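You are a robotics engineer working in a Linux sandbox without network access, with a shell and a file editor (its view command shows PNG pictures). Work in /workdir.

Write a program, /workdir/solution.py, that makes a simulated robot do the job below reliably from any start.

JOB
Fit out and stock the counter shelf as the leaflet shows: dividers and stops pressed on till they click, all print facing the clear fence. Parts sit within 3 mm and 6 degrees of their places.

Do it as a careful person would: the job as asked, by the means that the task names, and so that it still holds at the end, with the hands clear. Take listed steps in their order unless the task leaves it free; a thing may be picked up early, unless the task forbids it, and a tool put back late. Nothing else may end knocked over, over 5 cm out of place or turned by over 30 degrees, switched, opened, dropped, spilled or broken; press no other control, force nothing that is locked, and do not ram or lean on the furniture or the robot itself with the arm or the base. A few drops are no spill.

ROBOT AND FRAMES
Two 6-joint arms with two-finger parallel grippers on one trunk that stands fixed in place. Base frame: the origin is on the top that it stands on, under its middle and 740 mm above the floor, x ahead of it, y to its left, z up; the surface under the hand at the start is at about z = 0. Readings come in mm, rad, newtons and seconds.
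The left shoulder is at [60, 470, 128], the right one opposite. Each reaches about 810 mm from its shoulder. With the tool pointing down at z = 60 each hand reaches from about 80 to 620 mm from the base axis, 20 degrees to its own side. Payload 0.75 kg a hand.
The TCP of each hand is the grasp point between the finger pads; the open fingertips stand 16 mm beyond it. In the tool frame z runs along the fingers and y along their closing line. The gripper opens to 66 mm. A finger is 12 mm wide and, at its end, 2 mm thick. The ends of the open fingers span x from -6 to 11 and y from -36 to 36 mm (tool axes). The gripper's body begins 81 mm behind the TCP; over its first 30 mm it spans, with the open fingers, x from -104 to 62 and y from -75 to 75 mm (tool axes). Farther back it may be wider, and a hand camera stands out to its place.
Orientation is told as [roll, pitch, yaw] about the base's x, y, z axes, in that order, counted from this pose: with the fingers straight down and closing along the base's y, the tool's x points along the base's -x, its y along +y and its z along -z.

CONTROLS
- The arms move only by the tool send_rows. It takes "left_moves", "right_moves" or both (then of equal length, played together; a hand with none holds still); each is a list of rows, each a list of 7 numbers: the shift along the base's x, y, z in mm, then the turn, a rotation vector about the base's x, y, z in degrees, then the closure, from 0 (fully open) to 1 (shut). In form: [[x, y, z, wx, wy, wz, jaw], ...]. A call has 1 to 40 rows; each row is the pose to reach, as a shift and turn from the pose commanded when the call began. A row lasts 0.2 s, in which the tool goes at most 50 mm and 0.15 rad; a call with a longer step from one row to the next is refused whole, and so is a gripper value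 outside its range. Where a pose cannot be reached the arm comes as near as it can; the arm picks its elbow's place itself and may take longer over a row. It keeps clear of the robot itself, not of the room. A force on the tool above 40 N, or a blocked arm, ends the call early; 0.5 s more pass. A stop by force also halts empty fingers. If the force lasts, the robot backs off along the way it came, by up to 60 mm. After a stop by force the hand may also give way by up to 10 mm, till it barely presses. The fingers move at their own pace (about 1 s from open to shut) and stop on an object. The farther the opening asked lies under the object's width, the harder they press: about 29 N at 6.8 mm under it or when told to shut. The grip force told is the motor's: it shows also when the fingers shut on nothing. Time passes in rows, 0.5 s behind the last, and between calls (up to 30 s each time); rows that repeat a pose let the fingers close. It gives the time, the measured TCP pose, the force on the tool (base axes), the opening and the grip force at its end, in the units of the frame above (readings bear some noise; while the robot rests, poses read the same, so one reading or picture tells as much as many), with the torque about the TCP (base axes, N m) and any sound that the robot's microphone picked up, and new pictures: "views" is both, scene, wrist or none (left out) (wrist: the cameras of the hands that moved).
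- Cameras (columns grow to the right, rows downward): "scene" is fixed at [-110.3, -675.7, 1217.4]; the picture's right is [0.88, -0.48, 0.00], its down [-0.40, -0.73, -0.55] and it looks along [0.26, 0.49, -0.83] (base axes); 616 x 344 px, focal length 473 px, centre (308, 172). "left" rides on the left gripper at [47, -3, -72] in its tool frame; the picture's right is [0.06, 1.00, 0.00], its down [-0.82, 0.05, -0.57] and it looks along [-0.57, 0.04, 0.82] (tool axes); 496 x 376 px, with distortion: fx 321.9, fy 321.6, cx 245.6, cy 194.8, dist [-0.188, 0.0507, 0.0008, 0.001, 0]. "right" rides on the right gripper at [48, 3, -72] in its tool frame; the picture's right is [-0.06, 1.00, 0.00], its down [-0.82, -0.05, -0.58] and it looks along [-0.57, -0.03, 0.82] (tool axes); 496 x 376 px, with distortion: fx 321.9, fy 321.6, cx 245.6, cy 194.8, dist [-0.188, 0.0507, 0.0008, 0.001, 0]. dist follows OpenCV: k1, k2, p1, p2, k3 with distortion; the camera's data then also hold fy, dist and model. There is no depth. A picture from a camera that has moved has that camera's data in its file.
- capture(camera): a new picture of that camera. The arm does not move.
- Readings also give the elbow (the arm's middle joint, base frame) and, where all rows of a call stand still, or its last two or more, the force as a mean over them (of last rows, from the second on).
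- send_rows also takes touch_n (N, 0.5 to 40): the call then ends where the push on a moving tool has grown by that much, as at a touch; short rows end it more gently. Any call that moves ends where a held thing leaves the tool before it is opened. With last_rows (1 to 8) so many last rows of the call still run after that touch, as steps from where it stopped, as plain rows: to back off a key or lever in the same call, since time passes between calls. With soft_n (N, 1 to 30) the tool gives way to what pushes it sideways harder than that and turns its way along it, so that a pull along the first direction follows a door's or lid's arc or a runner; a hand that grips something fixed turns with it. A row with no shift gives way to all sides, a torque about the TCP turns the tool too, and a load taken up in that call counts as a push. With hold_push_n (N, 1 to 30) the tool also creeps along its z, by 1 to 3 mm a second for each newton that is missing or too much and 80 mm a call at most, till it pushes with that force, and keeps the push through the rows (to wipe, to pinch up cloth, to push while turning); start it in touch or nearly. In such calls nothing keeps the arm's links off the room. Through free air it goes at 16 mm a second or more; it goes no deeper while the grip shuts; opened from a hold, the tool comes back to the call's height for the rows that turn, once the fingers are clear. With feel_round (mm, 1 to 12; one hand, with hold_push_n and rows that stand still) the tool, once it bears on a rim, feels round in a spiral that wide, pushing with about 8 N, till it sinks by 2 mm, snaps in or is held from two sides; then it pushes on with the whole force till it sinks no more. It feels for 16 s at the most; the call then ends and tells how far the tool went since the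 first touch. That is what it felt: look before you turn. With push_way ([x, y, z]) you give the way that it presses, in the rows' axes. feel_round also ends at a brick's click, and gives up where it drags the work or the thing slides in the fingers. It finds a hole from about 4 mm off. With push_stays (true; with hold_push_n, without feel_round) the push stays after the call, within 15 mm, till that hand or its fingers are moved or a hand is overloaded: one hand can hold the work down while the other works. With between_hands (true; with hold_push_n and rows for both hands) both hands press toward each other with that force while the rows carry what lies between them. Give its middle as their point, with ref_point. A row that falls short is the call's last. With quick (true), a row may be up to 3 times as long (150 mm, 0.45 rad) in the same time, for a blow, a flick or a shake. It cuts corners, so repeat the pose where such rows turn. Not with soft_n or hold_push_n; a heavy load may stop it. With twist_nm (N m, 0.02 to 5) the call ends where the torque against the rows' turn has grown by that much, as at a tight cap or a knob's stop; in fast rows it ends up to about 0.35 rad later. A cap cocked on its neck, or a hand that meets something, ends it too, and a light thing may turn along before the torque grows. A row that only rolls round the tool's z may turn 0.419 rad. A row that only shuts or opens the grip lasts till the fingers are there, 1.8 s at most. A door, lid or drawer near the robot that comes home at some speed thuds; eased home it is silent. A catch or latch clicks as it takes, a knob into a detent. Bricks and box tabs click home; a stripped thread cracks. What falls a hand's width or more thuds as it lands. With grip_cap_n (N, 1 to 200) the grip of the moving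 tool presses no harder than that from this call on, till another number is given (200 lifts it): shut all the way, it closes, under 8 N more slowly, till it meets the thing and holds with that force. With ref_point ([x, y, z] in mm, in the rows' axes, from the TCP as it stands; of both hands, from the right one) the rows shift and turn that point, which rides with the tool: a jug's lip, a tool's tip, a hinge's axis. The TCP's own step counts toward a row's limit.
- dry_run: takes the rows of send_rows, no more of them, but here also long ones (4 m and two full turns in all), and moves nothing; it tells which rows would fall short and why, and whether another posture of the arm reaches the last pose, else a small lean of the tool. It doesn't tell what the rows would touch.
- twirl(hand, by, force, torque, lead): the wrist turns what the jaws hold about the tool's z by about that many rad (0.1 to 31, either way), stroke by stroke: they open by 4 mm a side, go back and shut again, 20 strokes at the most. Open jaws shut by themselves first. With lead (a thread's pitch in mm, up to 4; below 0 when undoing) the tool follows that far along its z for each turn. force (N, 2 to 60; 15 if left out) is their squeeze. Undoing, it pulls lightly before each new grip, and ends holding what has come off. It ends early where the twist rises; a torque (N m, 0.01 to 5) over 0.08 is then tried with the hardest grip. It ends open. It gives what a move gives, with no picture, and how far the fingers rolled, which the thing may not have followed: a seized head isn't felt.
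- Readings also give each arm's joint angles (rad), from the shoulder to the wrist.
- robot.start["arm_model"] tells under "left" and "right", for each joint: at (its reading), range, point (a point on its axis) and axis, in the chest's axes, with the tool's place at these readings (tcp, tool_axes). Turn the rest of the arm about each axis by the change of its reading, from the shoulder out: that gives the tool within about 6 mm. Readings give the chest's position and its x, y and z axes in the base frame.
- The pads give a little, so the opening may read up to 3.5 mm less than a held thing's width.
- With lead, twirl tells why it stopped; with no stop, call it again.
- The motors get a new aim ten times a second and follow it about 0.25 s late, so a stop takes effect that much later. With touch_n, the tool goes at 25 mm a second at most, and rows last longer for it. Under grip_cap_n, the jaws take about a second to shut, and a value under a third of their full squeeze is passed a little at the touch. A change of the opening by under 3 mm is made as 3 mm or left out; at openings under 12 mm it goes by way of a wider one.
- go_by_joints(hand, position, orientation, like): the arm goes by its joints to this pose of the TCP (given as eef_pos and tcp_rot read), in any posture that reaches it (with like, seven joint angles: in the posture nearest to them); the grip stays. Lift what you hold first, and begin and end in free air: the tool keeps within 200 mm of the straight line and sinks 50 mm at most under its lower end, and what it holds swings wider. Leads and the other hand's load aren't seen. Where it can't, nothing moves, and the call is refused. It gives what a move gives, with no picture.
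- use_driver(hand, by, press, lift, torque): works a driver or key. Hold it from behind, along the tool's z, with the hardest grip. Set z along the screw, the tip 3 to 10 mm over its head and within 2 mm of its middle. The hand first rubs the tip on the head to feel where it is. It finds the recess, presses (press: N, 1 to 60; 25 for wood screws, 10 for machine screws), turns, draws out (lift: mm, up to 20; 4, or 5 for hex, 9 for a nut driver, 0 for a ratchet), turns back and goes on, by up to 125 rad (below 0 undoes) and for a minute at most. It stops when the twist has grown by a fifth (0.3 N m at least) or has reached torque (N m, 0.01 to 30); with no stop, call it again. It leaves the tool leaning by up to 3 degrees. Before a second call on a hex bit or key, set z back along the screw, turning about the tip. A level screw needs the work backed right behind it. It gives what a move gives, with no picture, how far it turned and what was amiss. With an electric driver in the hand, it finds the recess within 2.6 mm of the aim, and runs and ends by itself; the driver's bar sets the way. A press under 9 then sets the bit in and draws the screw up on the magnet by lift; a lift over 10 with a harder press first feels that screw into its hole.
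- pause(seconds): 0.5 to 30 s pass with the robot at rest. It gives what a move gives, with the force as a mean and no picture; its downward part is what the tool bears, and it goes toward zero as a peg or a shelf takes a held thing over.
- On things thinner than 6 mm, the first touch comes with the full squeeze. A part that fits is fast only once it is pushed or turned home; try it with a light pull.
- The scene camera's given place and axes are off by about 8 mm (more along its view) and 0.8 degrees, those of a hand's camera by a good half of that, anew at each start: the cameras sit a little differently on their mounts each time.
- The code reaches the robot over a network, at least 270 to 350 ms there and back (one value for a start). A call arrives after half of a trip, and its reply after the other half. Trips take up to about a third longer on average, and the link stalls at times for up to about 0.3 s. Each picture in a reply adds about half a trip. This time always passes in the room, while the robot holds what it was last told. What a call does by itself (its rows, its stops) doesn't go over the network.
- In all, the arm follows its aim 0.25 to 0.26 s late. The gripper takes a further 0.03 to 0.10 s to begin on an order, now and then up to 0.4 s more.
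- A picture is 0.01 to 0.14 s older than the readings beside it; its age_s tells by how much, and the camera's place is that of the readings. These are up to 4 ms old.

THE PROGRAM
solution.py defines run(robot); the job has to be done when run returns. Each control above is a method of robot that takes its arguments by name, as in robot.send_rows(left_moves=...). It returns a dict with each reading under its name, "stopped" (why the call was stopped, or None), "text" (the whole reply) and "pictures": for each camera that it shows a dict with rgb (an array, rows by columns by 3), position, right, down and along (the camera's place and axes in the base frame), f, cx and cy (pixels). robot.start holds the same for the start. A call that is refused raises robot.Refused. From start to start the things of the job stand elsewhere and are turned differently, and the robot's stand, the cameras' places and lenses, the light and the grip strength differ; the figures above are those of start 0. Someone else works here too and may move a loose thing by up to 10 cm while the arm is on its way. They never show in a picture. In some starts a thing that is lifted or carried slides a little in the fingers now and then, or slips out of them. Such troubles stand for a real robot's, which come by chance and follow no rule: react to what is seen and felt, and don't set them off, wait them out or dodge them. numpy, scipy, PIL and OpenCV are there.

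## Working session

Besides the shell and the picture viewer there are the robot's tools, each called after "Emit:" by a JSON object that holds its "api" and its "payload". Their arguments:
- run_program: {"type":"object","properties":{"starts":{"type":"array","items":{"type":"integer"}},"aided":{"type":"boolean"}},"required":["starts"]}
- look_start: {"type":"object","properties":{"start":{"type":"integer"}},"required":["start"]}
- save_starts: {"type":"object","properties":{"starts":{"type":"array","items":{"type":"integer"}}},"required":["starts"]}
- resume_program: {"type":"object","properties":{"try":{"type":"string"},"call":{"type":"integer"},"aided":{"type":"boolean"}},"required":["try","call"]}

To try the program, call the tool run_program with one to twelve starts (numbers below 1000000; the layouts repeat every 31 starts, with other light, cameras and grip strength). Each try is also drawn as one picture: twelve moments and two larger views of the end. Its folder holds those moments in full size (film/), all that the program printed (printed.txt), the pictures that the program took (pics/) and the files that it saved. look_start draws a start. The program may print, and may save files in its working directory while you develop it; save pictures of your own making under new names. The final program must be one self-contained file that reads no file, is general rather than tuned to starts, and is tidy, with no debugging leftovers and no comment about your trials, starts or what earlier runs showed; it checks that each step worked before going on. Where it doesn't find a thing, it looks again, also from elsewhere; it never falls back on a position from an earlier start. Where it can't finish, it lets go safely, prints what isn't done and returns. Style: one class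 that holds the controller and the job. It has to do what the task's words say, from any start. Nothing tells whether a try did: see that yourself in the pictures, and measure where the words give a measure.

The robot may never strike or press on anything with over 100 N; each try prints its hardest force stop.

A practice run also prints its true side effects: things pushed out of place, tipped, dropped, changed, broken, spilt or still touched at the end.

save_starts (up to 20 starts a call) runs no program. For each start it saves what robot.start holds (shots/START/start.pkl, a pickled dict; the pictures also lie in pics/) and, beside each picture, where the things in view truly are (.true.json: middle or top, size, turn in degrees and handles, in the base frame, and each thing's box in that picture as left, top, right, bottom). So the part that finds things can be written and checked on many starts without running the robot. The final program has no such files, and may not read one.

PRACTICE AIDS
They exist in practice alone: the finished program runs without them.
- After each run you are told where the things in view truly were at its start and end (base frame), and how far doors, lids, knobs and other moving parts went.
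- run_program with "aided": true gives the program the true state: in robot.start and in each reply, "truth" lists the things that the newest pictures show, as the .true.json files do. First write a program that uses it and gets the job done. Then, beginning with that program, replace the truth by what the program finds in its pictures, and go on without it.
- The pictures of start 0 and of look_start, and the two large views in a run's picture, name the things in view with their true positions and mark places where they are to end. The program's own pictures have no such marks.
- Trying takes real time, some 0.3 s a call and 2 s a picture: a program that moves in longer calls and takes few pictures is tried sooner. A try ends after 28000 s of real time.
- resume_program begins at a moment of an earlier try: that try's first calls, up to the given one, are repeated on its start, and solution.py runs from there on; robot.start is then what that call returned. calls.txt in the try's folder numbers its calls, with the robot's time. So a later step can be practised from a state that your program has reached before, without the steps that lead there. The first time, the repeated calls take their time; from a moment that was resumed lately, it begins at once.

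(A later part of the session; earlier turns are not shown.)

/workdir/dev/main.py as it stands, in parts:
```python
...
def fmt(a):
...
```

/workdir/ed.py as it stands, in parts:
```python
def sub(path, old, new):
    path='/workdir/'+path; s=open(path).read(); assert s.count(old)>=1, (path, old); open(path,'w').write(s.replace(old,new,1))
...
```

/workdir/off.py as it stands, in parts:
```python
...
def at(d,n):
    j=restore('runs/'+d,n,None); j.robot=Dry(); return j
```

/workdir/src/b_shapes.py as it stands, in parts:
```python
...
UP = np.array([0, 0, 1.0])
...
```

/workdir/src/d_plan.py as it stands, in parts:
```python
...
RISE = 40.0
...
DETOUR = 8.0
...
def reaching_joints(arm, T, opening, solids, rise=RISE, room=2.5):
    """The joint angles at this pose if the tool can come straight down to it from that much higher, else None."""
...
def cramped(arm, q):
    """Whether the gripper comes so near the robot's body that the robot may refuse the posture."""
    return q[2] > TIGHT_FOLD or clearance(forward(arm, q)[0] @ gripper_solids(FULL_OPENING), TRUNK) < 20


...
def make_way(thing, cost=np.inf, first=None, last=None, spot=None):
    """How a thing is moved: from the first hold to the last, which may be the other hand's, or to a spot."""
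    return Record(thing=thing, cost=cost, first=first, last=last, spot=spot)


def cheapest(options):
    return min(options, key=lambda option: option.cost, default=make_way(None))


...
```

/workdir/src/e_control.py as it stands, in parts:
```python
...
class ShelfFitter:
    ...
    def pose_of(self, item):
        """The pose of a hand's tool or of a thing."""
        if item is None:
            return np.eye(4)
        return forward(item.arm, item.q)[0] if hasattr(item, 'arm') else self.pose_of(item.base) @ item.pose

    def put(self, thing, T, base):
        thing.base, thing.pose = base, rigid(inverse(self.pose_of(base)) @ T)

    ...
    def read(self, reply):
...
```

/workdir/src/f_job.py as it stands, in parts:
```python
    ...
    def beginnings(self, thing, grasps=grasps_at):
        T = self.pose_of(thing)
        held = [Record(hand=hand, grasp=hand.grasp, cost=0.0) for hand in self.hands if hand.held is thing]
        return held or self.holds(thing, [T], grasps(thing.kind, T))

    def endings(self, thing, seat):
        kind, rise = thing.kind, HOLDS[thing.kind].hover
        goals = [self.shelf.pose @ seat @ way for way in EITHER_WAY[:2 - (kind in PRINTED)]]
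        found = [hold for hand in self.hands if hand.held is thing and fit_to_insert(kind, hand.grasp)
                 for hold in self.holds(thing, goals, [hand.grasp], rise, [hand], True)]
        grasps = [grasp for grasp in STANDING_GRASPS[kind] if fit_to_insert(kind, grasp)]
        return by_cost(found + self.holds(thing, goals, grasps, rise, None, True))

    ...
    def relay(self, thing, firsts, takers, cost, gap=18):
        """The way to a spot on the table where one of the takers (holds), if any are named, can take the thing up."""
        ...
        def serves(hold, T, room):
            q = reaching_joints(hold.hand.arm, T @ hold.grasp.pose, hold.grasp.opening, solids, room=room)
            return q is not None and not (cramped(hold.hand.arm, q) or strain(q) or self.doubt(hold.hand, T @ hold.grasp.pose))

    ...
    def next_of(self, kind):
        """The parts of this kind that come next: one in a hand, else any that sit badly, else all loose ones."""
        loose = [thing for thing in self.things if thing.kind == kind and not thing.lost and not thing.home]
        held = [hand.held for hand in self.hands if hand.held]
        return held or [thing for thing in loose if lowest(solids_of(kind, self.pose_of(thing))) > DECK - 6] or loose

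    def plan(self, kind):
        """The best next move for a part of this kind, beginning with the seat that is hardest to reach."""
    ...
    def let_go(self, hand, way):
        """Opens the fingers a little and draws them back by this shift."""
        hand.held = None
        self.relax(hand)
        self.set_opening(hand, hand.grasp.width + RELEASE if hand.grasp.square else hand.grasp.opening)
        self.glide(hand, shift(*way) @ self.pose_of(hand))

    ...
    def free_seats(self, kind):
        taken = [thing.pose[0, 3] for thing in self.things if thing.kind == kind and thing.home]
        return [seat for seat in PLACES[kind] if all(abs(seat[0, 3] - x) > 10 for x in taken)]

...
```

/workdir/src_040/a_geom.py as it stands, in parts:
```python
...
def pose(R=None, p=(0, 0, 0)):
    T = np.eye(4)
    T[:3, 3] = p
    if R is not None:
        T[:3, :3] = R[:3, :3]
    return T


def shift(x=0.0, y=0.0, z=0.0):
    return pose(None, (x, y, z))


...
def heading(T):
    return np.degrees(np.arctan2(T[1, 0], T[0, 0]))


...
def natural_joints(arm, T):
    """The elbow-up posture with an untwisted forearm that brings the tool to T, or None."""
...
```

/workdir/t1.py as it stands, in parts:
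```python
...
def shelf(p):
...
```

```bash
cd /workdir && head -c 29000 src/f_job.py
```

```text
    # ------------------------------------------------------------ planning

    def doubt(self, hand, T):
        """The added cost of a tool pose near those at which something has gone wrong."""
        return DOUBT * sum(other is hand and norm(difference(T, at) * POSE_WEIGHTS) < 30 for other, at in self.setbacks)

    def holds(self, thing, poses, grasps, rise=RISE, hands=None, releasing=False):
        """The holds (hand, grasp, pose on the shelf) in which a hand can come down at these poses, easiest first."""
        solids, found, tight = np.array(self.solids(thing)), [], 0
        for grasp, hand, T in itertools.product(grasps, hands or self.hands, poses):
            q = reaching_joints(hand.arm, T @ grasp.pose, grasp.width + RELEASE if releasing else grasp.opening, solids, rise)
            if q is not None and (not cramped(hand.arm, q) or (tight < 16 and self.permits(hand, q))):
                found.append(Record(hand=hand, grasp=grasp, seat=inverse(self.shelf.pose) @ T,
                                    cost=grasp.cost + strain(q) + self.doubt(hand, T @ grasp.pose)))
                tight += cramped(hand.arm, q)
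        return by_cost(found)

    def beginnings(self, thing, grasps=grasps_at):
        T = self.pose_of(thing)
        held = [Record(hand=hand, grasp=hand.grasp, cost=0.0) for hand in self.hands if hand.held is thing]
        return held or self.holds(thing, [T], grasps(thing.kind, T))

    def endings(self, thing, seat):
        kind, rise = thing.kind, HOLDS[thing.kind].hover
        goals = [self.shelf.pose @ seat @ way for way in EITHER_WAY[:2 - (kind in PRINTED)]]
        found = [hold for hand in self.hands if hand.held is thing and fit_to_insert(kind, hand.grasp)
                 for hold in self.holds(thing, goals, [hand.grasp], rise, [hand], True)]
        grasps = [grasp for grasp in STANDING_GRASPS[kind] if fit_to_insert(kind, grasp)]
        return by_cost(found + self.holds(thing, goals, grasps, rise, None, True))

    def bare_spots(self, thing, rest, gap):
        """Poses on the bare table at which the thing can be in this rest, with this gap to all others."""
        cells = plan_cells((60, -540), (560, 330), 0, 6)
        bare = cv2.morphologyEx(np.uint8(bare_table(self.views, cells) > .55), cv2.MORPH_CLOSE, np.ones((3, 3)))
        room = 6 * cv2.distanceTransform(np.pad(bare, 1), cv2.DIST_L2, 3)[1:-1, 1:-1]
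        spots = cells[::5, ::5][room[::5, ::5] > 12 + .6 * norm(SHAPES[thing.kind].high[:2])]
        solids = np.array(self.solids() if gap > 50 else self.solids(thing))
        for spot in sorted(spots, key=lambda spot: norm(spot[:2] - (280, 0))):
            for degrees in range(0, 360, 30):
                T = on_table(*spot[:2], degrees) @ rest
                if clearance(solids_of(thing.kind, T), solids, gap + 1) > gap:
                    yield T

    def relay(self, thing, firsts, takers, cost, gap=18):
        """The way to a spot on the table where one of the takers (holds), if any are named, can take the thing up."""
        solids = np.array(self.solids(thing))

        def serves(hold, T, room):
            q = reaching_joints(hold.hand.arm, T @ hold.grasp.pose, hold.grasp.opening, solids, room=room)
            return q is not None and not (cramped(hold.hand.arm, q) or strain(q) or self.doubt(hold.hand, T @ hold.grasp.pose))

        if firsts and not (takers and thing.kind in PANELS):
            for T in itertools.islice(self.bare_spots(thing, firsts[0].grasp.rest, gap), 900):
                if not takers or any(serves(taker, T, 8) for taker in takers[:8]):
                    for first in firsts[:8]:
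                        if serves(first, T, 6):
                            return make_way(thing, cost + first.cost, first, spot=T)
        return make_way(thing)

    def meetings(self, thing, giver, taker):
        return (T for T in meeting_poses(thing.kind, giver, taker, np.array(self.solids(thing)))
                if not self.doubt(giver.hand, T @ giver.grasp.pose))

    def passing(self, thing, firsts, lasts, limit):
        """The cheapest way from one hand to the other that costs less than the limit."""
        pairs = [(first, last) for first, last in itertools.product(firsts, lasts)
                 if first.hand is not last.hand and DETOUR + first.cost + last.cost < limit]
        pairs.sort(key=lambda pair: pair[0].cost + pair[1].cost)
        for first, last in itertools.islice((pair for pair in pairs[:40000] if can_share(*pair)), 30):
            if next(self.meetings(thing, first, last), None) is not None:
                return make_way(thing, DETOUR + first.cost + last.cost, first, last)
        return make_way(thing)

    def best_way(self, thing, firsts, lasts):
        """The cheapest way from a first hold to a last: direct, by a spot on the table, or from hand to hand."""
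        way = cheapest(make_way(thing, first.cost + last.cost, first, last)
                       for first, last in itertools.product(firsts, lasts)
                       if first.hand is last.hand and first.grasp is last.grasp)
        if firsts and stands(firsts[0].grasp.rest) and DETOUR + firsts[0].cost + lasts[0].cost < way.cost:
            way = cheapest([way, self.relay(thing, firsts, lasts, DETOUR + lasts[0].cost)])
        return cheapest([way, self.passing(thing, [first for first in firsts if first.grasp.square], lasts, way.cost)])

    def detours(self, thing, firsts, lasts):
        """Ways that only prepare the next step: for the other hand to take the thing, or to make room round it."""
        T = self.pose_of(thing)
        if firsts:
            other = self.other(firsts[0].hand)
            takers = [Record(hand=other, grasp=grasp, cost=grasp.cost, seat=None)
                      for grasp in grasps_at(thing.kind, firsts[0].grasp.rest)]
            yield self.relay(thing, firsts, takers, HARD + lasts[0].cost)
            backs = [last for last in lasts if last.hand is not other][:60]
            way = self.passing(thing, firsts[:120], [t for t in takers if any(can_share(t, last) for last in backs)], np.inf)
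            yield make_way(thing, way.cost + HARD + lasts[0].cost, way.first, way.last)
        if any(hand.held for hand in self.hands):
            return
        for blocker in self.things:
            if blocker is not thing and blocker.kind in PLACES and blocker.base is None and not blocker.lost:
                if norm(blocker.pose[:2, 3] - T[:2, 3]) < 240:
                    blocker.lost = True
                    cost = self.best_way(thing, self.beginnings(thing), lasts).cost
                    blocker.lost = False
                    if cost < HARD:
                        yield self.relay(blocker, self.beginnings(blocker), [], 1.5 * DETOUR + cost, 75)
        if not firsts:
            yield self.relay(thing, self.beginnings(thing, skewed_grasps), lasts, HARD)

    def next_of(self, kind):
        """The parts of this kind that come next: one in a hand, else any that sit badly, else all loose ones."""
        loose = [thing for thing in self.things if thing.kind == kind and not thing.lost and not thing.home]
        held = [hand.held for hand in self.hands if hand.held]
        return held or [thing for thing in loose if lowest(solids_of(kind, self.pose_of(thing))) > DECK - 6] or loose

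    def plan(self, kind):
        """The best next move for a part of this kind, beginning with the seat that is hardest to reach."""
        things = self.next_of(kind)
        require(things, f'a {kind} was not found')
        require(not self.shelf.lost, 'the shelf was not found')
        if way := self.shelf_shift():
            return way
        if things[0].kind not in self.lacking():
            return self.way_aside(things[0])
        kind = things[0].kind
        if not things[0].print_known:
            self.read_print(things[0])
        choices = [lasts for seat in self.free_seats(kind) if (lasts := self.endings(things[0], seat))]
        require(choices, f'no hand reaches the place of the {kind}')
        lasts = min(choices, key=lambda lasts: (lasts[0].cost > DETOUR, len(lasts)))
        way, starts = make_way(None), sorted(((thing, self.beginnings(thing)) for thing in things), key=lambda s: -len(s[1]))
        for thing, firsts in starts:
            if way.cost > DETOUR + lasts[0].cost:
                way = cheapest([way, self.best_way(thing, firsts, lasts)])
        if way.cost > HARD + lasts[0].cost:
            way = cheapest([way, *self.detours(*starts[0], lasts)])
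        if way.first is None and things[0].base is None:
            self.lose(things[CHANCE.integers(len(things))])
        require(way.first, f'there is no way to bring the {kind} to its place')
        return way

    def way_aside(self, thing):
        """The way for a held thing to a free spot on the table or, for a panel, back into its holder if it can."""
        firsts = self.beginnings(thing)
        for way in EITHER_WAY if thing.kind in PANELS else ():
            rack = self.holder.pose @ RACKED[thing.kind] @ way
            if cheapest(self.holds(thing, [rack], [firsts[0].grasp], RISE, [firsts[0].hand], True)).cost < DOUBT:
                return make_way(thing, 0.0, firsts[0], spot=rack)
        way = cheapest(self.relay(thing, firsts, [], 1 / gap, gap) for gap in (75, 18))
        require(way.first, f'there is no room to set the {thing.kind} down')
        return way

    def seats_cost(self, shelf):
        """How hard the hardest of the free seats is to reach with the shelf at this pose."""
        solids = np.array([*self.fixtures, *shelf @ self.shape_of(self.shelf).solids])

        def cost_of(kind, seat):
            cost = 2 * HARD
            for grasp, hand in itertools.product(STANDING_GRASPS[kind], self.hands):
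                if grasp.cost < cost and fit_to_insert(kind, grasp):
                    q = reaching_joints(hand.arm, shelf @ seat @ grasp.pose, grasp.width + RELEASE, solids, HOLDS[kind].hover)
                    cost = cost if q is None else min(cost, grasp.cost + strain(q))
            return cost

        return max(cost_of(kind, seat) for kind in PLACES for seat in self.free_seats(kind))

    def shelf_shift(self):
        """The way to slide the shelf a little, held by a rail, if one of its seats is out of reach."""
        if any(hand.held for hand in self.hands) or any(thing.home for thing in self.things):
            return None
        cost, solids = self.seats_cost(self.shelf.pose), np.array(self.solids(self.shelf))
        spots = [[*self.unslid, self.shelf.pose][0] @ shift(*apply(about('z', degrees), (SHELF_LEEWAY, 0, 0)))
                 for degrees in (0, 20, -20, 180, 160, -160, 60, -60, 120, -120) if cost > HARD]
        way = cheapest(make_way(None, self.seats_cost(spot), spot=spot) for spot in spots
                       if clearance(spot @ self.shape_of(self.shelf).solids, solids) > 8)
        for hold in self.beginnings(self.shelf) if way.cost < HARD else ():
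            if reaching_joints(hold.hand.arm, way.spot @ hold.grasp.pose, hold.grasp.opening, solids) is not None:
                return make_way(self.shelf, way.cost, hold, spot=way.spot)
        return None

    # ------------------------------------------------------------ handling

    def grips(self, hand):
        return max(1.0, hand.grasp.width - 6) < hand.opening < hand.grasp.width + (4 if hand.grasp.square else 14)

    def close_on(self, hand, thing, grasp):
        """Takes the open fingers to the thing, shuts them on it and tells its pose in the hand."""
        goal = self.pose_of(thing) @ grasp.pose
        require(self.glide(hand, goal, 8), f'the way to the {thing.kind} is blocked')
        self.settle(hand, goal, within=FAIR)
        T, hand.grasp = self.pose_of(thing), grasp
        in_hand = inverse(self.pose_of(hand)) @ T
        self.set_opening(hand, 0, grip_cap_n=GRIPS.get(thing.kind, 200))
        self.send(hand, [hand.aim] * 2)
        if not self.grips(hand):
            self.set_opening(hand, grasp.opening)
            require(False, f'the fingers missed the {thing.kind}')
        return pinched(in_hand, grasp) if grasp.square else in_hand

    def carry(self, hand, thing, in_hand):
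        hand.held, hand.grasp, thing.base, thing.pose = thing, held_grasp(hand.grasp, in_hand), hand, in_hand

    def let_go(self, hand, way):
        """Opens the fingers a little and draws them back by this shift."""
        hand.held = None
        self.relax(hand)
        self.set_opening(hand, hand.grasp.width + RELEASE if hand.grasp.square else hand.grasp.opening)
        self.glide(hand, shift(*way) @ self.pose_of(hand))

    def approach(self, hand, goal, height):
        """Begins an attempt at this tool pose: the other hand makes room, and this one comes to that height over it."""
        self.attempt = hand, goal
        self.park(self.other(hand))
        require(self.travel(hand, drawn_up(goal, height)), f'the {hand.name} hand has not got through')

    def take_hold(self, hand, thing, grasp):
        """Comes over the thing, looks at it from there till two looks agree, and grasps it."""
        self.approach(hand, self.pose_of(thing) @ grasp.pose, RISE)
        self.set_opening(hand, grasp.opening)
        self.expect(self.capture(hand), thing)
        for _ in range(3):
            goal = self.pose_of(thing) @ grasp.pose
            require(self.glide(hand, drawn_up(goal, .7 * RISE)), f'the {thing.kind} is out of reach')
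            self.settle(hand, drawn_up(goal, .7 * RISE), within=FAIR)
            self.expect(self.capture(hand), thing)
            if norm(apply(self.pose_of(thing) @ grasp.pose, TIP) - apply(goal, TIP)) < 4:
                return self.close_on(hand, thing, grasp)
        self.lose(thing)
        raise RuntimeError(f'the looks at the {thing.kind} disagree')

    def pick_up(self, hand, thing, grasp):
        thing.trail = [self.pose_of(thing)]
        self.carry(hand, thing, self.take_hold(hand, thing, grasp))
        require(self.glide(hand, shift(z=RISE) @ self.pose_of(hand), 8) and self.grips(hand),
                f'the {thing.kind} was not lifted')

    def slide_shelf(self, hand, grasp, spot):
        """Draws the shelf toward the spot by a rail, harder till it moves, and bears some of its weight meanwhile."""
        self.take_hold(hand, self.shelf, grasp)
        self.unslid.append(self.shelf.pose)
        start, way, gone, force = self.pose_of(hand), (spot - self.shelf.pose)[:3, 3] * (1, 1, 0), 0.0, 10
        for _ in range(30):
            q = nearest_joints(hand.arm, shift(*gone * unit(way)) @ start, hand.q, np.inf)
            push = force * unit(way) + 7 * UP
            if not self.send(hand, [q + hand.lead + push @ jacobian_at(hand.arm, q, TIP)[:3] / 1000 / STIFFNESS] * 2):
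                break
            last, gone = gone, (self.pose_of(hand) - start)[:3, 3] @ unit(way)
            force += .4 * (5 - (gone - last))
            if gone > norm(way) - 5 or force > 33:
                break
        self.shelf.pose = shift(*gone * unit(way)) @ self.shelf.pose
        self.let_go(hand, UP * RISE)
        self.expect(self.capture(hand), self.shelf)

    def look_at_load(self, hand, views):
        """Corrects the pose of what the hand holds by these views, the first of which is its own."""
        thing = hand.held
        require(self.grips(hand), f'the {thing.kind} has left the fingers')
        for scale, tries in ((.25, 4), (1, 12), (3, 40))[len(views) - 1:]:
            if self.refit(views, thing, IN_HAND * (scale, 1, scale, 1, scale, 1), tries):
                break
        hand.grasp = held_grasp(hand.grasp, thing.pose)

    def hand_over(self, giver, hold):
        thing, taker, grasp = giver.held, hold.hand, hold.grasp
        meeting = next(self.meetings(thing, Record(hand=giver, grasp=giver.grasp), hold), None)
        require(meeting is not None, f'the hands cannot meet at the {thing.kind}')
        self.approach(giver, meeting @ giver.grasp.pose, 0)
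        self.look_at_load(giver, [self.capture(giver)])
        self.look_at_panel(giver)
        self.set_opening(taker, grasp.opening)
        spread = PANEL_EDGE_ON if thing.kind in PANELS else IN_OTHER_HAND
        for move, back in ((self.travel, 1.5 * RISE), (self.glide, .8 * RISE)):
            require(move(taker, self.pose_of(thing) @ grasp.pose @ shift(z=-back)), f'no path to the held {thing.kind}')
            require(self.refit([self.capture(taker)], thing, spread, 14), f'the held {thing.kind} is not seen')
        self.carry(taker, thing, self.close_on(taker, thing, grasp))
        self.let_go(giver, -RISE * self.pose_of(giver)[:3, 2])
        self.park(giver)

    def set_down(self, hand, spot):
        thing = hand.held
        self.approach(hand, spot @ inverse(thing.pose), RISE)
        self.look_at_load(hand, [self.capture(hand)])
        for height in (6, -2):
            self.glide(hand, shift(z=height) @ spot @ inverse(thing.pose), 8)
        self.put(thing, shift(*(self.pose_of(thing) - spot)[:2, 3]) @ spot, None)
        self.let_go(hand, UP * RISE)

    # ------------------------------------------------------------ fitting

    def over(self, hand, seat, height):
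        """The tool's pose that holds its load this high over the seat."""
        return self.shelf.pose @ shift(z=height) @ seat @ inverse(hand.held.pose)

    def height_over(self, thing, seat):
        return (inverse(self.shelf.pose @ seat) @ self.pose_of(thing))[2, 3]

    def call_witness(self, hand, target):
        """Takes the other hand to where it sees the load from the side, and the shelf if it can."""
        thing, T, shelf = hand.held, self.pose_of(hand.held), self.shape_of(self.shelf)
        round_load, round_shelf = self.solids(thing), self.solids(self.shelf)

        def worth(view):
            aside = .1 + abs(T[:3, 1] @ unit(view.pose[:3, 3] - target))
            return (aside ** 2 * view_worth(view, SHAPES[thing.kind], T, round_load)
                    * (.2 + view_worth(view, shelf, self.shelf.pose, round_shelf)) ** .5)

        return self.look_at(target, worth)

    def look_at_panel(self, hand):
        """Measures a held panel face on, by the other hand: it sags and slides, and its own hand sees only its edge."""
        thing = hand.held
        if thing.kind in PANELS and (witness := self.call_witness(hand, apply(self.pose_of(thing), SHAPES[thing.kind].middle))):
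            self.register(witness, self.shelf)
            self.refit([witness], thing, PANEL_IN_HAND, 40)
            hand.grasp = held_grasp(hand.grasp, thing.pose)

    def measure(self, hand, witness):
        """Corrects the poses of the shelf and of the hand's load by its own view and, if there is one, the witness's."""
        own, items = self.capture(hand), (hand.held, self.shelf)
        if len(visible_samples(own, self.shape_of(self.shelf), self.shelf.pose, self.solids(self.shelf))) > 80:
            self.expect(own, self.shelf)
        elif witness and self.register(witness, hand.held):
            self.expect(witness, self.shelf)
        if not (witness and self.register(witness, self.shelf)):
            return self.look_at_load(hand, [own])
        witness.guess = witness.pose
        self.look_at_load(hand, [own, witness])
        bodies = [Record(shape=self.shape_of(item), pose=self.pose_of(item), guess=self.pose_of(item), spread=spread,
                         blockers=self.solids(item)) for item, spread in zip(items, (IN_HAND, NEAR_GUESS))]
        fit_together(own, witness, bodies, self.pose_of(hand) @ shift(*TIP), FREE)
        for item, body in zip(items, bodies):
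            self.put(item, body.pose, item.base)

    def press(self, hand, seat, force, sway=0.0):
        """Pushes the load straight down on its seat with this force; the wrist can sway it round a circle meanwhile."""
        q = solve_joints(hand.arm, self.over(hand, seat, self.height_over(hand.held, seat)), hand.q)
        q = hand.q if q is None else q
        J = jacobian_at(hand.arm, q, hand.held.pose[:3, 3])
        aim = q + hand.lead - J[2] * force / 1000 / STIFFNESS
        circle = [sway * np.array([np.cos(t), np.sin(t)]) for t in np.linspace(0, 2 * np.pi, 11) if sway]
        swayed = [aim + np.r_[0, 0, 0, np.linalg.lstsq(J[:2, 3:5], point, rcond=.1)[0], 0] for point in circle]
        self.send(hand, [aim, *swayed, aim, aim])

    def enter(self, hand, seat, end):
        """Lowers the load into its place, feeling round for it. False if it stays on the rim.

        A panel can go in by the corner at one end first; that is then slid to the end of the slot.
        """
        thing, entry = hand.held, HOLDS[hand.held.kind].entry
        first = tipped(thing.kind, seat, end, 4)
        self.glide(hand, self.over(hand, first, entry + 3), 6)
        self.settle(hand, self.over(hand, first, entry + 3), apply(thing.pose, (end * SHAPES[thing.kind].high[0], 0, 0)))
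        self.glide(hand, self.over(hand, first, entry - 4), 3)
        for sway in (0, 2, 3.5):
            if self.height_over(thing, first) > entry - 3.5:
                self.press(hand, first, 7, sway)
        entered = self.clicked or self.height_over(thing, first) < entry - 3.5
        if entered and end:
            self.glide(hand, self.over(hand, tipped(thing.kind, seat, end, -3), entry - 6), 3)
            self.glide(hand, self.over(hand, seat @ shift(2 * end), entry - 9), 3)
        return entered

    def push_home(self, hand, seat, witness):
        """Presses harder and harder till the load clicks; one that has no catch is lowered till it stands."""
        if hand.held.kind in CLICKING:
            for force in (10, 16, 21, 26, 31, 36, 42, 48):
                if not self.clicked and hand.force[2] < 30:
                    self.press(hand, seat, force, 1.0 * (force > 30))
            return self.clicked
        self.glide(hand, self.over(hand, seat, -2), 4)
        if hand.held.kind in PANELS:
            self.measure(hand, witness and self.capture(witness.hand))
        elif self.height_over(hand.held, seat) < 4:
            self.settle(hand, self.over(hand, seat, -.7), hand.held.pose[:3, 3], STANDING)
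        return self.in_place(hand.held, seat)

    def in_place(self, thing, seat):
        T, (a, b, _) = inverse(self.shelf.pose @ seat) @ self.pose_of(thing), SHAPES[thing.kind].high
        return (norm(T[:2, 3]) < (2.4 if thing.kind in PACK_SIZES else 4.5) and norm(turn_vector(T)) < .085
                and apply(T, rectangle(0, 0, a, b, 0))[:, 2].max() < (2.5 if thing.kind in CLICKING else 6))

    def sits_right(self, thing, seat, views):
        """Measures a part that has been let go on the shelf, and tells whether it's in its place."""
        self.put(thing, self.pose_of(thing), None)
        views = [view for view in views if view and self.register(view, self.shelf)]
        if views and not self.refit(views, thing, ON_SHELF):
            self.lose(thing)
            return False
        self.put(thing, self.pose_of(thing), self.shelf)
        thing.lost = False
        return self.in_place(thing, seat)

    def insert(self, hand, seat):
        thing, hold = hand.held, HOLDS[hand.held.kind]
        self.approach(hand, self.over(hand, seat, 0), hold.hover)
        self.measure(hand, None)
        self.look_at_panel(hand)
        if thing.kind in PACK_SIZES:
            self.glide(hand, self.over(hand, seat, hold.hover - 8))
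            self.settle(hand, self.over(hand, seat, hold.hover - 8), thing.pose[:3, 3], FAIR)
        require(self.glide(hand, self.over(hand, seat, hold.entry + 9), 8), f'the place of the {thing.kind} is blocked')
        witness, self.clicked = self.call_witness(hand, apply(self.shelf.pose @ seat, 15 * UP)), False
        for end in (0, 1, -1, 0, 1, -1):
            self.measure(hand, witness)
            if self.enter(hand, seat, end * (thing.kind in PANELS)) and self.push_home(hand, seat, witness):
                break
            self.relax(hand)
            self.glide(hand, self.over(hand, seat, hold.entry + 7), 6)
            witness = witness and self.capture(witness.hand)
        else:
            require(False, f'the {thing.kind} does not go home')
        left_at = inverse(self.shelf.pose) @ self.pose_of(thing)
        thing.base, thing.pose = self.shelf, shift(*(left_at - seat)[:2, 3]) @ seat if thing.kind in PACK_SIZES else seat
        self.let_go(hand, UP * RISE)
        thing.home = self.clicked or self.sits_right(thing, seat, [self.capture(each) for each in self.hands
                                                                   if each is hand or witness])
        require(thing.home, f'the {thing.kind} does not sit right')

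    def review(self):
        """Looks over the printed parts, or over all if a catch was heard to let go."""
        popped, self.popped = self.popped, False
        for thing in self.things:
            if thing.home and (popped or thing.kind in PRINTED):
                seat = min((place @ way for place in PLACES[thing.kind] for way in EITHER_WAY),
                           key=lambda T: norm(T - thing.pose))
                T, views = thing.pose, []
                for _ in range(2):
                    views.append(self.view_of(thing, views))
                    thing.base, thing.pose = self.shelf, T
                    if self.sits_right(thing, seat, views):
                        break
                else:
                    thing.home = False

    # ------------------------------------------------------------ the job

    def free_seats(self, kind):
        taken = [thing.pose[0, 3] for thing in self.things if thing.kind == kind and thing.home]
        return [seat for seat in PLACES[kind] if all(abs(seat[0, 3] - x) > 10 for x in taken)]

    def lacking(self):
        """The kinds of part that the first unfinished step of the leaflet still lacks."""
        return next(filter(None, ([kind for kind in step if self.free_seats(kind)] for step in STEPS)), [])

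    def pick_cost(self, kind):
        return cheapest(hold for thing in self.next_of(kind) if thing.kind == kind for hold in self.beginnings(thing)).cost

    def advance(self, kind):
        """Brings one part to its place, or a step nearer to that."""
        way = self.plan(kind)
        hand, thing = way.first.hand, way.thing
        if thing is self.shelf:
            return self.slide_shelf(hand, way.first.grasp, way.spot)
        if hand.held is None:
            self.pick_up(hand, thing, way.first.grasp)
        if way.spot is not None:
            return self.set_down(hand, way.spot)
        if way.last.hand is not hand:
            self.hand_over(hand, way.last)
        return way.last.seat is None or self.insert(way.last.hand, way.last.seat)

    def back_off(self):
        """After a trouble: notes what has left the fingers, and lifts the hands clear."""
        self.setbacks += [self.attempt] if self.attempt else []
        for hand in self.hands:
            if hand.held and not self.grips(hand):
                self.lose(hand.held)
                hand.held = None
            elif hand.held:
                hand.held.pose = inverse(hand.grasp.pose)
            if lowest(self.pose_of(hand) @ hand_solids(hand)) < FLOOR:
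                self.relax(hand)
                self.glide(hand, shift(z=RISE) @ self.pose_of(hand))

    def recover(self):
        """Backs off and looks for what is lost."""
        self.back_off()
        if any(thing.lost for thing in self.things if thing.kind in PANELS) and not self.inspect(self.holder):
            self.lose(self.holder)
        for thing in self.things:
            if thing.lost and (thing.kind not in PLACES or thing.kind in self.lacking()):
                self.search_again(thing)

    def fit_next(self):
        self.attempt, kinds = None, self.lacking()
        self.advance(min(kinds, key=self.pick_cost) if kinds[1:] else kinds[0])
        if self.popped or (kinds[0] in PRINTED and not any(self.free_seats(kind) for kind in kinds)):
            self.review()

    def put_down(self, hand):
        """Frees the hand of its load: at a good spot, or else where it is, once it has been lowered till it touches."""
        for _ in range(3):
            if hand.held and not self.succeeds(lambda: self.set_down(hand, self.way_aside(hand.held).spot)):
                self.succeeds(self.back_off)
        if hand.held:
            height = lowest(self.pose_of(hand) @ hand_solids(hand))
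            self.glide(hand, shift(z=-height) @ self.pose_of(hand), 5, touch_n=8)
            self.put(hand.held, self.pose_of(hand.held), None)
            self.let_go(hand, UP * RISE)

    def succeeds(self, action):
        try:
            action()
        except (RuntimeError, self.robot.Refused) as trouble:
            print(f'Trouble: {trouble}.')
            return False
        return True

    def work(self):
        patience, fitted = PATIENCE * self.succeeds(self.survey), 0
        while patience > 0 and self.lacking():
            patience -= 1
```

```bash
cd /workdir && tail -c +29001 src/f_job.py; cat off.py ed.py dev/log.py dev/main.py
```

```text
            if not self.succeeds(self.fit_next):
                self.succeeds(self.recover)
            if (count := sum(thing.home for thing in self.things)) > fitted:
                patience, fitted = PATIENCE, count
        for hand in self.hands:
            self.succeeds(lambda hand=hand: self.put_down(hand))
            self.succeeds(lambda hand=hand: self.park(hand))
        undone = [f'{count} x {kind}' for kind in PLACES if (count := len(self.free_seats(kind)))]
        print(f'Not done: {", ".join(undone)}.' if undone else 'The shelf is fitted out and stocked.')


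def run(robot):
    ShelfFitter(robot).work()
exec(open('data.py').read())
exec(open('dev/log.py').read()); RESUME=ONLY=None; exec(open('dev/main.py').read())
def calls(d): return pickle.load(open(f'runs/{d}/log.pkl','rb'))
def view_of(j,C,n,base=0):
    """the view with picture number n; j's readings are set to that moment"""
    k=base
    for name,kw,r in C[1:]:
        if name=='send_rows': j.read(r)
        if name=='capture':
            k+=1
            if k==n:
                j.robot=Replay(None); j.robot.next=r; v=ShelfFitter.capture(j,j.hands[kw['camera']=='right']); v.n=n; v.truth=true_things(r); return v
def crop(v,items,centre,r=45,s=6):
    im=cv2.resize(v.rgb[...,::-1],None,fx=s,fy=s,interpolation=cv2.INTER_CUBIC)
    for sh,T,bl in items:
        for p in project(v,apply(T,sh.points[visible_samples(v,sh,T,bl)]))[0]: cv2.circle(im,tuple(np.round((p+.5)*s-.5).astype(int).tolist()),1,(0,255,255),-1)
    c=project(v,np.array(centre,float))[0]; x,y=np.clip(c-r,0,(496-2*r,376-2*r)).astype(int)
    return im[y*s:(y+2*r)*s,x*s:(x+2*r)*s]
class Dry:
    Refused=KeyError
    def dry_run(s,**k): return {'text':'ok'}
def at(d,n):
    j=restore('runs/'+d,n,None); j.robot=Dry(); return j
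def sub(path, old, new):
    path='/workdir/'+path; s=open(path).read(); assert s.count(old)>=1, (path, old); open(path,'w').write(s.replace(old,new,1))
def between(path, a, b, new):
    path='/workdir/'+path; s=open(path).read(); i=s.index(a); k=s.index(b,i) if b else len(s); open(path,'w').write(s[:i]+new+s[k:])
import pickle, time
np.set_printoptions(precision=1,suppress=True,linewidth=200)
class Rec:
    """records all calls and replies"""
    def __init__(s,robot):
        s.r=robot; s.start=robot.start; s.Refused=robot.Refused; s.calls=[('start',{},robot.start)]; s.truth={}; s.npic=0
    def __getattr__(s,name):
        f=getattr(s.r,name)
        def g(**kw):
            r=f(**kw); s.calls.append((name,kw,r)); s.npic+=len(r.get('pictures') or {}); return r
        return g
    def save(s): pickle.dump(s.calls,open('log.pkl','wb'))
def true_things(r):
    t=r.get('truth') or []
    return t if isinstance(t,list) else t['things']
LOGF=[None]
def say(*a):
    if LOGF[0] is None: LOGF[0]=open('say.txt','w')
    print(*a,file=LOGF[0],flush=True)
def save_state(j,name='state.pkl'):
    for v in j.views: v.slopes=v.tints=None
    pickle.dump({k:v for k,v in vars(j).items() if k not in('robot','reply')},open(name,'wb'))
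def load_state(path,robot):
    j=ShelfFitter.__new__(ShelfFitter); vars(j).update(pickle.load(open(path,'rb'))); j.robot=robot; j.read(robot.start); return j
KIND={'counter shelf':'shelf','front fence':'fence','header board':'header','dish bar pack':'green','freshener pack':'blue','rose soap pack':'red','lane divider':'divider','back stop':'stop','panel holder':'holder'}
def true_pose(t):
    k=KIND.get(t['name']); c=t['centre']
    if k=='stop': return shift(*c)@about('z',t['yaw'])@about('x',t['tilt'])@shift(z=-21)
    return shift(c[0],c[1],t['foot_top_z'][0])@about('z',t['yaw']+(90 if k=='divider' else 0))
def layout(C):
    out=[]
    for n,k,r in C:
        for t in true_things(r):
            if not any(o['name']==t['name'] and norm(np.array(o['centre'])-t['centre'])<5 for o in out): out.append(t)
    return out
def shot(view,name): cv2.imwrite(name+'.png',view.rgb[...,::-1])
import traceback, os, functools
def fmt(a):
    if isinstance(a,Record):
        if hasattr(a,'arm'): return a.name
        if hasattr(a,'kind'): return a.kind
        if hasattr(a,'rgb'): return f'view{getattr(a,"n","")}'
        if hasattr(a,'tips'): return f'g(x{a.tips[0]:.0f} c{a.cost:.1f})'
        if hasattr(a,'first'): return f'way({a.cost:.1f} '+' > '.join(h.hand.name+fmt(h.grasp) for h in (a.first,a.last) if h)+(' meet' if a.last and a.last.hand is not a.first.hand else '')+(' spot'+fmt(a.spot) if a.spot is not None else '')+')'
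        return '?'
    if isinstance(a,np.ndarray): return str(a[:3,3].round().astype(int)) if a.shape==(4,4) else ''
    if callable(a) or isinstance(a,(list,tuple)): return ''
    return str(a)
def instrument(j,rec,stop_at=None):
    depth=[0]; t0=time.time()
    def truth_of(th):
        T=true_things(rec.calls[-1][2]); S=[t for t in T if t['name']=='counter shelf']; P=[t for t in T if KIND.get(t['name'])==th.kind]
        if not S or not P: return ''
        c=apply(j.pose_of(th),SHAPES[th.kind].middle); t=min(P,key=lambda t:norm(c-t['centre']))
        return f'true {apply(inverse(true_pose(S[0])),t["centre"])} yaw {(t["yaw"]-S[0]["yaw"]+180)%360-180:.0f} tilt {t.get("tilt")}'
    def wrap(name,before=True):
        f=getattr(j,name)
        def g(*a,**k):
            if before: say('  '*depth[0]+f'{name}('+' '.join(map(fmt,a))+f') #{len(rec.calls)-1+rec.base} t{j.reply["t"]:.0f} r{time.time()-t0:.0f}')
            depth[0]+=1
            try: r=f(*a,**k)
            except RuntimeError as e:
                if not hasattr(e,'told'): e.told=1; say('  '*depth[0]+'TROUBLE',e)
                raise
            finally: depth[0]-=1
            x=''
            if name=='register': x=f' {last[0].score:.2f}/{last[0].count}'
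            if name=='sits_right': x=f' {(inverse(j.shelf.pose)@j.pose_of(a[0])-a[1])[:3,3]} '+truth_of(a[0])
            if not before or (r is not None): say('  '*depth[0]+f'{name}('+('' if before else ' '.join(map(fmt,a)))+') -> '+fmt(r)+x)
            return r
        setattr(j,name,g)
    for n in ('survey','pick_up','hand_over','set_down','slide_shelf','insert','recover','search_again','read_print','review','put_down'): wrap(n)
    for n in ('plan','enter','push_home','sits_right','register'): wrap(n,False)
    cap=j.capture
    def capture(hand):
        v=cap(hand); v.n=rec.npic; v.truth=true_things(rec.calls[-1][2]); return v
    j.capture=capture
    last=[None]; bf=best_fit
    allf=[]
    def best_fit_(*a,**k): last[0]=bf(*a,**k); allf.append(last[0]); return last[0]
    globals()['best_fit']=best_fit_
    rf=j.refit
    def refit(views,thing,spread,tries=8):
        view=views[0]; T=j.pose_of(thing); shape=j.shape_of(thing); bl=j.solids(thing); del allf[:]; r=rf(views,thing,spread,tries); f=max(allf,key=lambda f:f.score); alt=' alt'+str([round(float(x.score),2) for x in allf]) if allf[1:] else ''; d=difference(f.pose@shift(*shape.middle),T@shift(*shape.middle))
        if VERBOSE or not r: say('  '*depth[0]+f'refit {thing.kind} v{view.n}{view.hand.name[0]} {f.score:.2f}/{f.count}',d[:3],np.degrees(d[3:]),alt+('' if r else 'FAILED'))
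        im=view.__dict__.setdefault('im',view.rgb[...,::-1].copy())
        for p in project(view,apply(f.pose,shape.points[visible_samples(view,shape,f.pose,bl)]))[0]: cv2.circle(im,tuple(np.round(p).astype(int).tolist()),0,(0,255,255) if r else (0,0,255),-1)
        cv2.imwrite(f'v{view.n}.jpg',im,[1,92]); return r
    j.refit=refit
    snd=j.send
    def send(hand,aims,**o):
        r=snd(hand,aims,**o); x=j.reply
        if not r or x.get('heard'): say('  '*depth[0]+'send',hand.name,r,x['stopped'],x.get('heard'),hand.force,'OOR' if 'out of reach' in x['text'] else '',f'#{len(rec.calls)-1+rec.base}')
        return r
    j.send=send
    ms=j.measure
    def measure(hand,w):
        dump(j,f'm{rec.npic+1}.pkl',rec) if KEEP else 0
        ms(hand,w); th=hand.held; rel=inverse(j.shelf.pose)@j.pose_of(th); s=''
        s=truth_of(th)
        if w is not None:
            im=w.rgb[...,::-1].copy()
            for it in (th,j.shelf):
                sh=j.shape_of(it); Tt=j.pose_of(it)
                for p in project(w,apply(Tt,sh.points[visible_samples(w,sh,Tt,j.solids(it))]))[0]: cv2.circle(im,tuple(np.round(p).astype(int).tolist()),0,(0,255,255),-1)
            cv2.imwrite(f'v{w.n}.jpg',im,[1,92])
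        say('  '*depth[0]+'measure',fmt(w),apply(rel,SHAPES[th.kind].middle),np.degrees(turn_vector(rel)),s)
    j.measure=measure
    lp=j.look_at_panel
    def look_at_panel(hand):
        lp(hand); th=hand.held
        if th.kind in PANELS: rel=inverse(j.shelf.pose)@j.pose_of(th); say('  '*depth[0]+'panel',apply(rel,SHAPES[th.kind].middle),f'tilt {np.degrees(np.arccos(rel[2,2])):.1f}',truth_of(th))
    j.look_at_panel=look_at_panel
    for n in ('glide','press','settle'):
        def mk(n):
            f=getattr(j,n)
            def g(hand,*a,**k):
                n0=len(rec.calls); r=f(hand,*a,**k)
                if hand.held and VERBOSE:
                    rel=inverse(j.shelf.pose)@j.pose_of(hand.held); seat=min(PLACES[hand.held.kind],key=lambda s:abs(s[0,3]-rel[0,3])); d=rel[:3,3]-seat[:3,3]
                    if norm(d)<32: say('  '*depth[0]+n,a[1:] if n=='press' else len(rec.calls)-n0,d,f'yaw {(heading(rel)-heading(seat)+90)%180-90:.2f} F',hand.force)
                return r
            setattr(j,n,g)
        mk(n)
    hn=hunt
    def hunt_(kind,shape,views,spot,known,solids):
        t1=time.time(); name=f'hunt{views[0].n}.pkl'
        pickle.dump((kind,shape,[Record(**{**vars(v),'slopes':None,'tints':None,'im':None,'hand':Record(table=v.hand.table)}) for v in views],spot,known,solids),open(name,'wb'))
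        fits=hn(kind,shape,views,spot,known,solids)
        say('  '*depth[0]+'hunt',name,kind,spot,f'{time.time()-t1:.0f}s',[(apply(f.pose,SHAPES[kind].middle).round().tolist(),int(np.degrees(np.arccos(min(1,f.pose[2,2])))),round(f.score,2),f.count) for f in fits[:3]],'TRUE',[(t['centre'],t['tilt']) for t in views[-1].truth if KIND.get(t['name'])==kind and norm((t['centre']-spot)[:2])<220])
        return fits
    globals()['hunt']=hunt_
    adv=j.advance
    def advance(kind):
        n=len(rec.calls)-1+rec.base; say(f'== {kind} #{n}'); dump(j,f'state{n}.pkl',rec); return adv(kind)
    j.advance=advance
VERBOSE=True; KEEP=True
def dump(j,name,rec):
    if not os.path.exists('views.pkl'):
        for v in j.views: v.slopes=v.tints=None
        pickle.dump([{**vars(v),'hand':v.hand.name} for v in j.views],open('views.pkl','wb'))
    pickle.dump(({k:v for k,v in vars(j).items() if k not in('robot','reply','views') and not callable(v)},rec.npic),open(name,'wb'))
def restore(d,n,robot):
    j=ShelfFitter.__new__(ShelfFitter); st,npic=pickle.load(open(f'{d}/state{n}.pkl','rb')); vars(j).update({'permitted':{},'attempt':None,'setbacks':[],'unslid':[],'popped':False,**st}); j.robot=robot
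    for t in j.things: vars(t).setdefault('trail',[]); vars(t).setdefault('searches',0)
    j.views=[Record(**{**v,'hand':j.hands[v['hand']=='right']}) for v in pickle.load(open(f'{d}/views.pkl','rb'))]
    if robot is not None: robot.base=n; robot.npic=npic; j.read(robot.start)
    return j
def run(robot):
    rec=Rec(robot); rec.base=0
    try:
        if RESUME: j=restore('/workdir/runs/'+RESUME[0],RESUME[1],rec); j.survey=lambda:None
        else: j=ShelfFitter(rec)
        instrument(j,rec)
        if ONLY: STEPS[:]=[s for s in STEPS if s[0] in ONLY]
        j.work()
        say('END',{k:len(j.free_seats(k)) for k in PLACES if j.free_seats(k)},len(rec.calls),rec.npic,j.reply['t'])
    except Exception: say(traceback.format_exc()); print("CRASH")
    finally: rec.save()
```

```bash
cd /workdir && cat dig.sh; grep -v -E "refit|glide|settle|press|register" runs/045_start51/say.txt | sed -n 1,400p | grep -n -A40 "== divider #461" | cut -c1-170 | head -70
```

```text
#!/bin/bash
# dig.sh RUN : digest
for d in /workdir/runs/$1*; do echo "## $(basename $d): $(grep -E '^plan' $d/say.txt | sed -E 's/plan\(([a-z]{2})[a-z]*\) -> way\(([0-9]+)\.[0-9] (.).*(meet|spot).*/\1:\3\2\4/; s/plan\(([a-z]{2})[a-z]*\) -> way\(([0-9]+)\.[0-9] (.).*/\1:\3\2/; s/meet/H/; s/spot/S/' | tr '\n' ' ')"
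grep -E "TROUBLE|FAILED|END|Error|-> False|send .* False|hunt|DROP|pop" $d/say.txt | grep -v "search_again" | sed 's/^ *//; s/  */ /g; s/; the commanded pose is now the measured one//; s/np.float64//g; s/\.0,/,/g; s/\.0]/]/g' | cut -c1-${3:-150} | uniq | head -${2:-25}; done
86:== divider #461
87-plan(divider) -> way(19.2 leftg(x0 c0.0) spot[270  30   0])
88-pick_up(left divider g(x0 c0.0)) #461 t879 r500
89-set_down(left [270  30   0]) #471 t893 r504
90-== divider #478
91-plan(divider) -> way(19.2 leftg(x0 c0.0) spot[270  30   0])
92-pick_up(left divider g(x0 c0.0)) #478 t903 r509
93-set_down(left [270  30   0]) #488 t918 r513
94-== divider #495
95-plan(divider) -> way(19.2 leftg(x0 c0.0) spot[270  30   0])
96-pick_up(left divider g(x0 c0.0)) #495 t927 r519
97-set_down(left [270  30   0]) #505 t942 r523
98-== divider #512
99-plan(divider) -> way(19.2 leftg(x0 c0.0) spot[270  30   0])
100-pick_up(left divider g(x0 c0.0)) #512 t952 r527
101-set_down(left [270  30   0]) #525 t970 r533
102-== divider #532
103-plan(divider) -> way(19.2 leftg(x0 c0.0) spot[270  30   0])
104-pick_up(left divider g(x0 c0.0)) #532 t979 r538
105-set_down(left [270  30   0]) #542 t993 r543
106-== divider #549
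107-plan(divider) -> way(19.2 leftg(x0 c0.0) spot[270  30   0])
108-pick_up(left divider g(x0 c0.0)) #549 t1003 r548
109-set_down(left [270  30   0]) #561 t1020 r554
110-== divider #568
111-plan(divider) -> way(19.2 leftg(x0 c0.0) spot[270  30   0])
112-pick_up(left divider g(x0 c0.0)) #568 t1030 r559
113-set_down(left [270  30   0]) #577 t1043 r563
114-== divider #584
115-plan(divider) -> way(19.2 leftg(x0 c0.0) spot[270  30   0])
116-pick_up(left divider g(x0 c0.0)) #584 t1053 r568
117-set_down(left [270  30   0]) #594 t1067 r573
118-put_down(left) #601 t1077 r576
119-put_down(right) #602 t1082 r577
120-END {'divider': 1, 'fence': 1, 'green': 1, 'blue': 1, 'red': 1, 'header': 1} 603 132 1081.7
```

```bash
cd /workdir && cat > r1.py <<'E'
exec(open('off.py').read())
j=at('045_start51',478)
th=j.next_of('divider')[0]
print(j.shelf.pose[:3,3],heading(j.shelf.pose),th.pose[:3,3],heading(th.pose))
seat=j.free_seats('divider')[0]
lasts=j.endings(th,seat)
for l in lasts[:12]: print(l.hand.name,fmt(l.grasp),round(l.cost,1),l.grasp.pose[:3,2].round(2), cramped(l.hand.arm,natural_joints(l.hand.arm,j.shelf.pose@l.seat@l.grasp.pose)))
f=j.beginnings(th)
print(len(f),[ (h.hand.name,round(h.cost,1)) for h in f[:20]])
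R=[h for h in f if h.hand.name=='right']; print([(fmt(h.grasp),round(h.cost,1),any(h.grasp is l.grasp for l in lasts)) for h in R[:20]])
solids=np.array(j.solids(th))
for l in lasts[:8]:
    q=natural_joints(l.hand.arm,th.pose@l.grasp.pose); print(None if q is None else q.round(3), reaching_joints(l.hand.arm,th.pose@l.grasp.pose,l.grasp.opening,solids) is not None)
w=j.plan('divider'); print(fmt(w),heading(w.spot))
for l in lasts[:8]:
    q=natural_joints(l.hand.arm,w.spot@l.grasp.pose); print(None if q is None else q.round(3), reaching_joints(l.hand.arm,w.spot@l.grasp.pose,l.grasp.opening,solids,room=8) is not None)
E
python3 r1.py
```

```text
[ 270.9 -110.8    3.7] -12.948074887835215 [270.2  29.6   0. ] 0.0
left g(x0 c9.0) 11.2 [-0.7  0.  -0.7] False
left g(x0 c9.0) 11.2 [ 0.7 -0.  -0.7] False
left g(x0 c7.1) 16.5 [ 0.6 -0.  -0.8] False
left g(x0 c7.1) 16.5 [-0.6  0.  -0.8] False
left g(x0 c9.0) 16.7 [-0.7  0.  -0.7] False
left g(x0 c9.0) 16.7 [ 0.7  0.  -0.7] False
139 [('left', np.float64(0.0)), ('right', np.float64(0.0)), ('left', np.float64(0.0)), ('right', np.float64(0.0)), ('left', np.float64(0.1)), ('right', np.float64(0.1)), ('left', np.float64(0.1)), ('right', np.float64(0.1)), ('left', np.float64(0.1)), ('right', np.float64(0.1)), ('left', np.float64(0.1)), ('right', np.float64(0.1)), ('left', np.float64(0.4)), ('right', np.float64(0.4)), ('left', np.float64(0.4)), ('right', np.float64(0.4)), ('left', np.float64(0.4)), ('right', np.float64(0.4)), ('left', np.float64(0.4)), ('right', np.float64(0.4))]
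[('g(x0 c0.0)', np.float64(0.0), False), ('g(x0 c0.0)', np.float64(0.0), False), ('g(x0 c0.1)', np.float64(0.1), False), ('g(x0 c0.1)', np.float64(0.1), False), ('g(x0 c0.1)', np.float64(0.1), False), ('g(x0 c0.1)', np.float64(0.1), False), ('g(x0 c0.4)', np.float64(0.4), False), ('g(x0 c0.4)', np.float64(0.4), False), ('g(x0 c0.4)', np.float64(0.4), False), ('g(x0 c0.4)', np.float64(0.4), False), ('g(x0 c1.0)', np.float64(1.0), False), ('g(x0 c1.0)', np.float64(1.0), False), ('g(x0 c1.0)', np.float64(1.0), False), ('g(x0 c1.0)', np.float64(1.0), False), ('g(x0 c1.8)', np.float64(1.8), False), ('g(x0 c1.8)', np.float64(1.8), False), ('g(x0 c1.8)', np.float64(4.2), False), ('g(x-38 c4.5)', np.float64(4.5), False), ('g(x38 c4.5)', np.float64(4.5), False), ('g(x38 c4.5)', np.float64(4.5), False)]
[0.9 1.  0.8 0.6 1.8 0.9] True
None False
None False
[0.9 0.9 0.9 0.5 1.8 0.9] True
[ 0.9  0.9  0.9  0.6  1.8 -2.2] True
None False
way(19.2 leftg(x0 c0.0) spot[270  30   0]) 0.0
[0.9 1.  0.8 0.6 1.8 0.9] True
None False
None False
[0.9 0.9 0.9 0.5 1.8 0.9] True
[ 0.9  0.9  0.9  0.6  1.8 -2.2] True
None False
```

```bash
cd /workdir && cat > e.py <<'E'
exec(open('ed.py').read())
sub('src/f_job.py','''                if not takers or any(serves(taker, T, 8) for taker in takers[:8]):
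                    for first in firsts[:8]:
                        if serves(first, T, 6):
                            return make_way(thing, cost + first.cost, first, spot=T)
''','''                rest = next((taker.grasp.cost + taker.cost for taker in takers[:8] if serves(taker, T, 8)), None)
                for first in firsts[:8] if rest is not None or not takers else ():
                    if serves(first, T, 6):
                        return make_way(thing, cost + first.cost + (rest or 0), first, spot=T)
''')
sub('src/f_job.py',"way = cheapest([way, self.relay(thing, firsts, lasts, DETOUR + lasts[0].cost)])","way = cheapest([way, self.relay(thing, firsts, lasts, DETOUR)])")
sub('src/f_job.py','''        self.put(thing, shift(*(self.pose_of(thing) - spot)[:2, 3]) @ spot, None)
        self.let_go(hand, UP * RISE)
''','''        self.put(thing, shift(*(self.pose_of(thing) - spot)[:2, 3]) @ spot, None)
        self.let_go(hand, UP * RISE)
        self.setbacks.append(self.attempt)
''')
sub('src/f_job.py',"The added cost of a tool pose near those at which something has gone wrong.","The added cost of a tool pose near those at which something has gone wrong or had to be set down.")
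E
python3 e.py; python3 r1.py | tail -8; cat data.py | head -20
```

```text
139 [('left', np.float64(0.0)), ('right', np.float64(0.0)), ('left', np.float64(0.0)), ('right', np.float64(0.0)), ('left', np.float64(0.1)), ('right', np.float64(0.1)), ('left', np.float64(0.1)), ('right', np.float64(0.1)), ('left', np.float64(0.1)), ('right', np.float64(0.1)), ('left', np.float64(0.1)), ('right', np.float64(0.1)), ('left', np.float64(0.4)), ('right', np.float64(0.4)), ('left', np.float64(0.4)), ('right', np.float64(0.4)), ('left', np.float64(0.4)), ('right', np.float64(0.4)), ('left', np.float64(0.4)), ('right', np.float64(0.4))]
[('g(x0 c0.0)', np.float64(0.0), False), ('g(x0 c0.0)', np.float64(0.0), False), ('g(x0 c0.1)', np.float64(0.1), False), ('g(x0 c0.1)', np.float64(0.1), False), ('g(x0 c0.1)', np.float64(0.1), False), ('g(x0 c0.1)', np.float64(0.1), False), ('g(x0 c0.4)', np.float64(0.4), False), ('g(x0 c0.4)', np.float64(0.4), False), ('g(x0 c0.4)', np.float64(0.4), False), ('g(x0 c0.4)', np.float64(0.4), False), ('g(x0 c1.0)', np.float64(1.0), False), ('g(x0 c1.0)', np.float64(1.0), False), ('g(x0 c1.0)', np.float64(1.0), False), ('g(x0 c1.0)', np.float64(1.0), False), ('g(x0 c1.8)', np.float64(1.8), False), ('g(x0 c1.8)', np.float64(1.8), False), ('g(x0 c1.8)', np.float64(4.2), False), ('g(x-38 c4.5)', np.float64(4.5), False), ('g(x38 c4.5)', np.float64(4.5), False), ('g(x38 c4.5)', np.float64(4.5), False)]
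[0.9 1.  0.8 0.6 1.8 0.9] True
None False
None False
[0.9 0.9 0.9 0.5 1.8 0.9] True
[ 0.9  0.9  0.9  0.6  1.8 -2.2] True
None False
import pickle,glob,os,numpy as np,build,time,sys
from mont import mont
exec(build.source())
np.set_printoptions(precision=1,suppress=True,linewidth=200)
KIND={'counter shelf':'shelf','front fence':'fence','header board':'header','dish bar pack':'green','freshener pack':'blue','rose soap pack':'red','lane divider':'divider','back stop':'stop','panel holder':'holder','counter shelf leaflet':'leaflet','offer sign leaflet':'leaflet'}
def true_things(r):
    t=r.get('truth') or []
    return t if isinstance(t,list) else t['things']
def true_pose(t):
    k=KIND.get(t['name']); c=t['centre']
    if k=='stop': return shift(*c)@about('z',t['yaw'])@about('x',t['tilt'])@shift(z=-21)
    return shift(c[0],c[1],t['foot_top_z'][0])@about('z',t['yaw']+(90 if k=='divider' else 0))
def layout(C):
    out=[]
    for n,k,r in C:
        for t in true_things(r):
            if not any(o['name']==t['name'] and norm(np.array(o['centre'])-t['centre'])<5 for o in out): out.append(t)
    return out
class Replay:
    def __init__(s,start): s.start=start; s.next=NoneTraceback (most recent call last):
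  File "/workdir/r1.py", line 14, in <module>
    w=j.plan('divider'); print(fmt(w),heading(w.spot))
                                      ~~~~~~~^^^^^^^^
  File "<string>", line 73, in heading
TypeError: 'NoneType' object is not subscriptable
```

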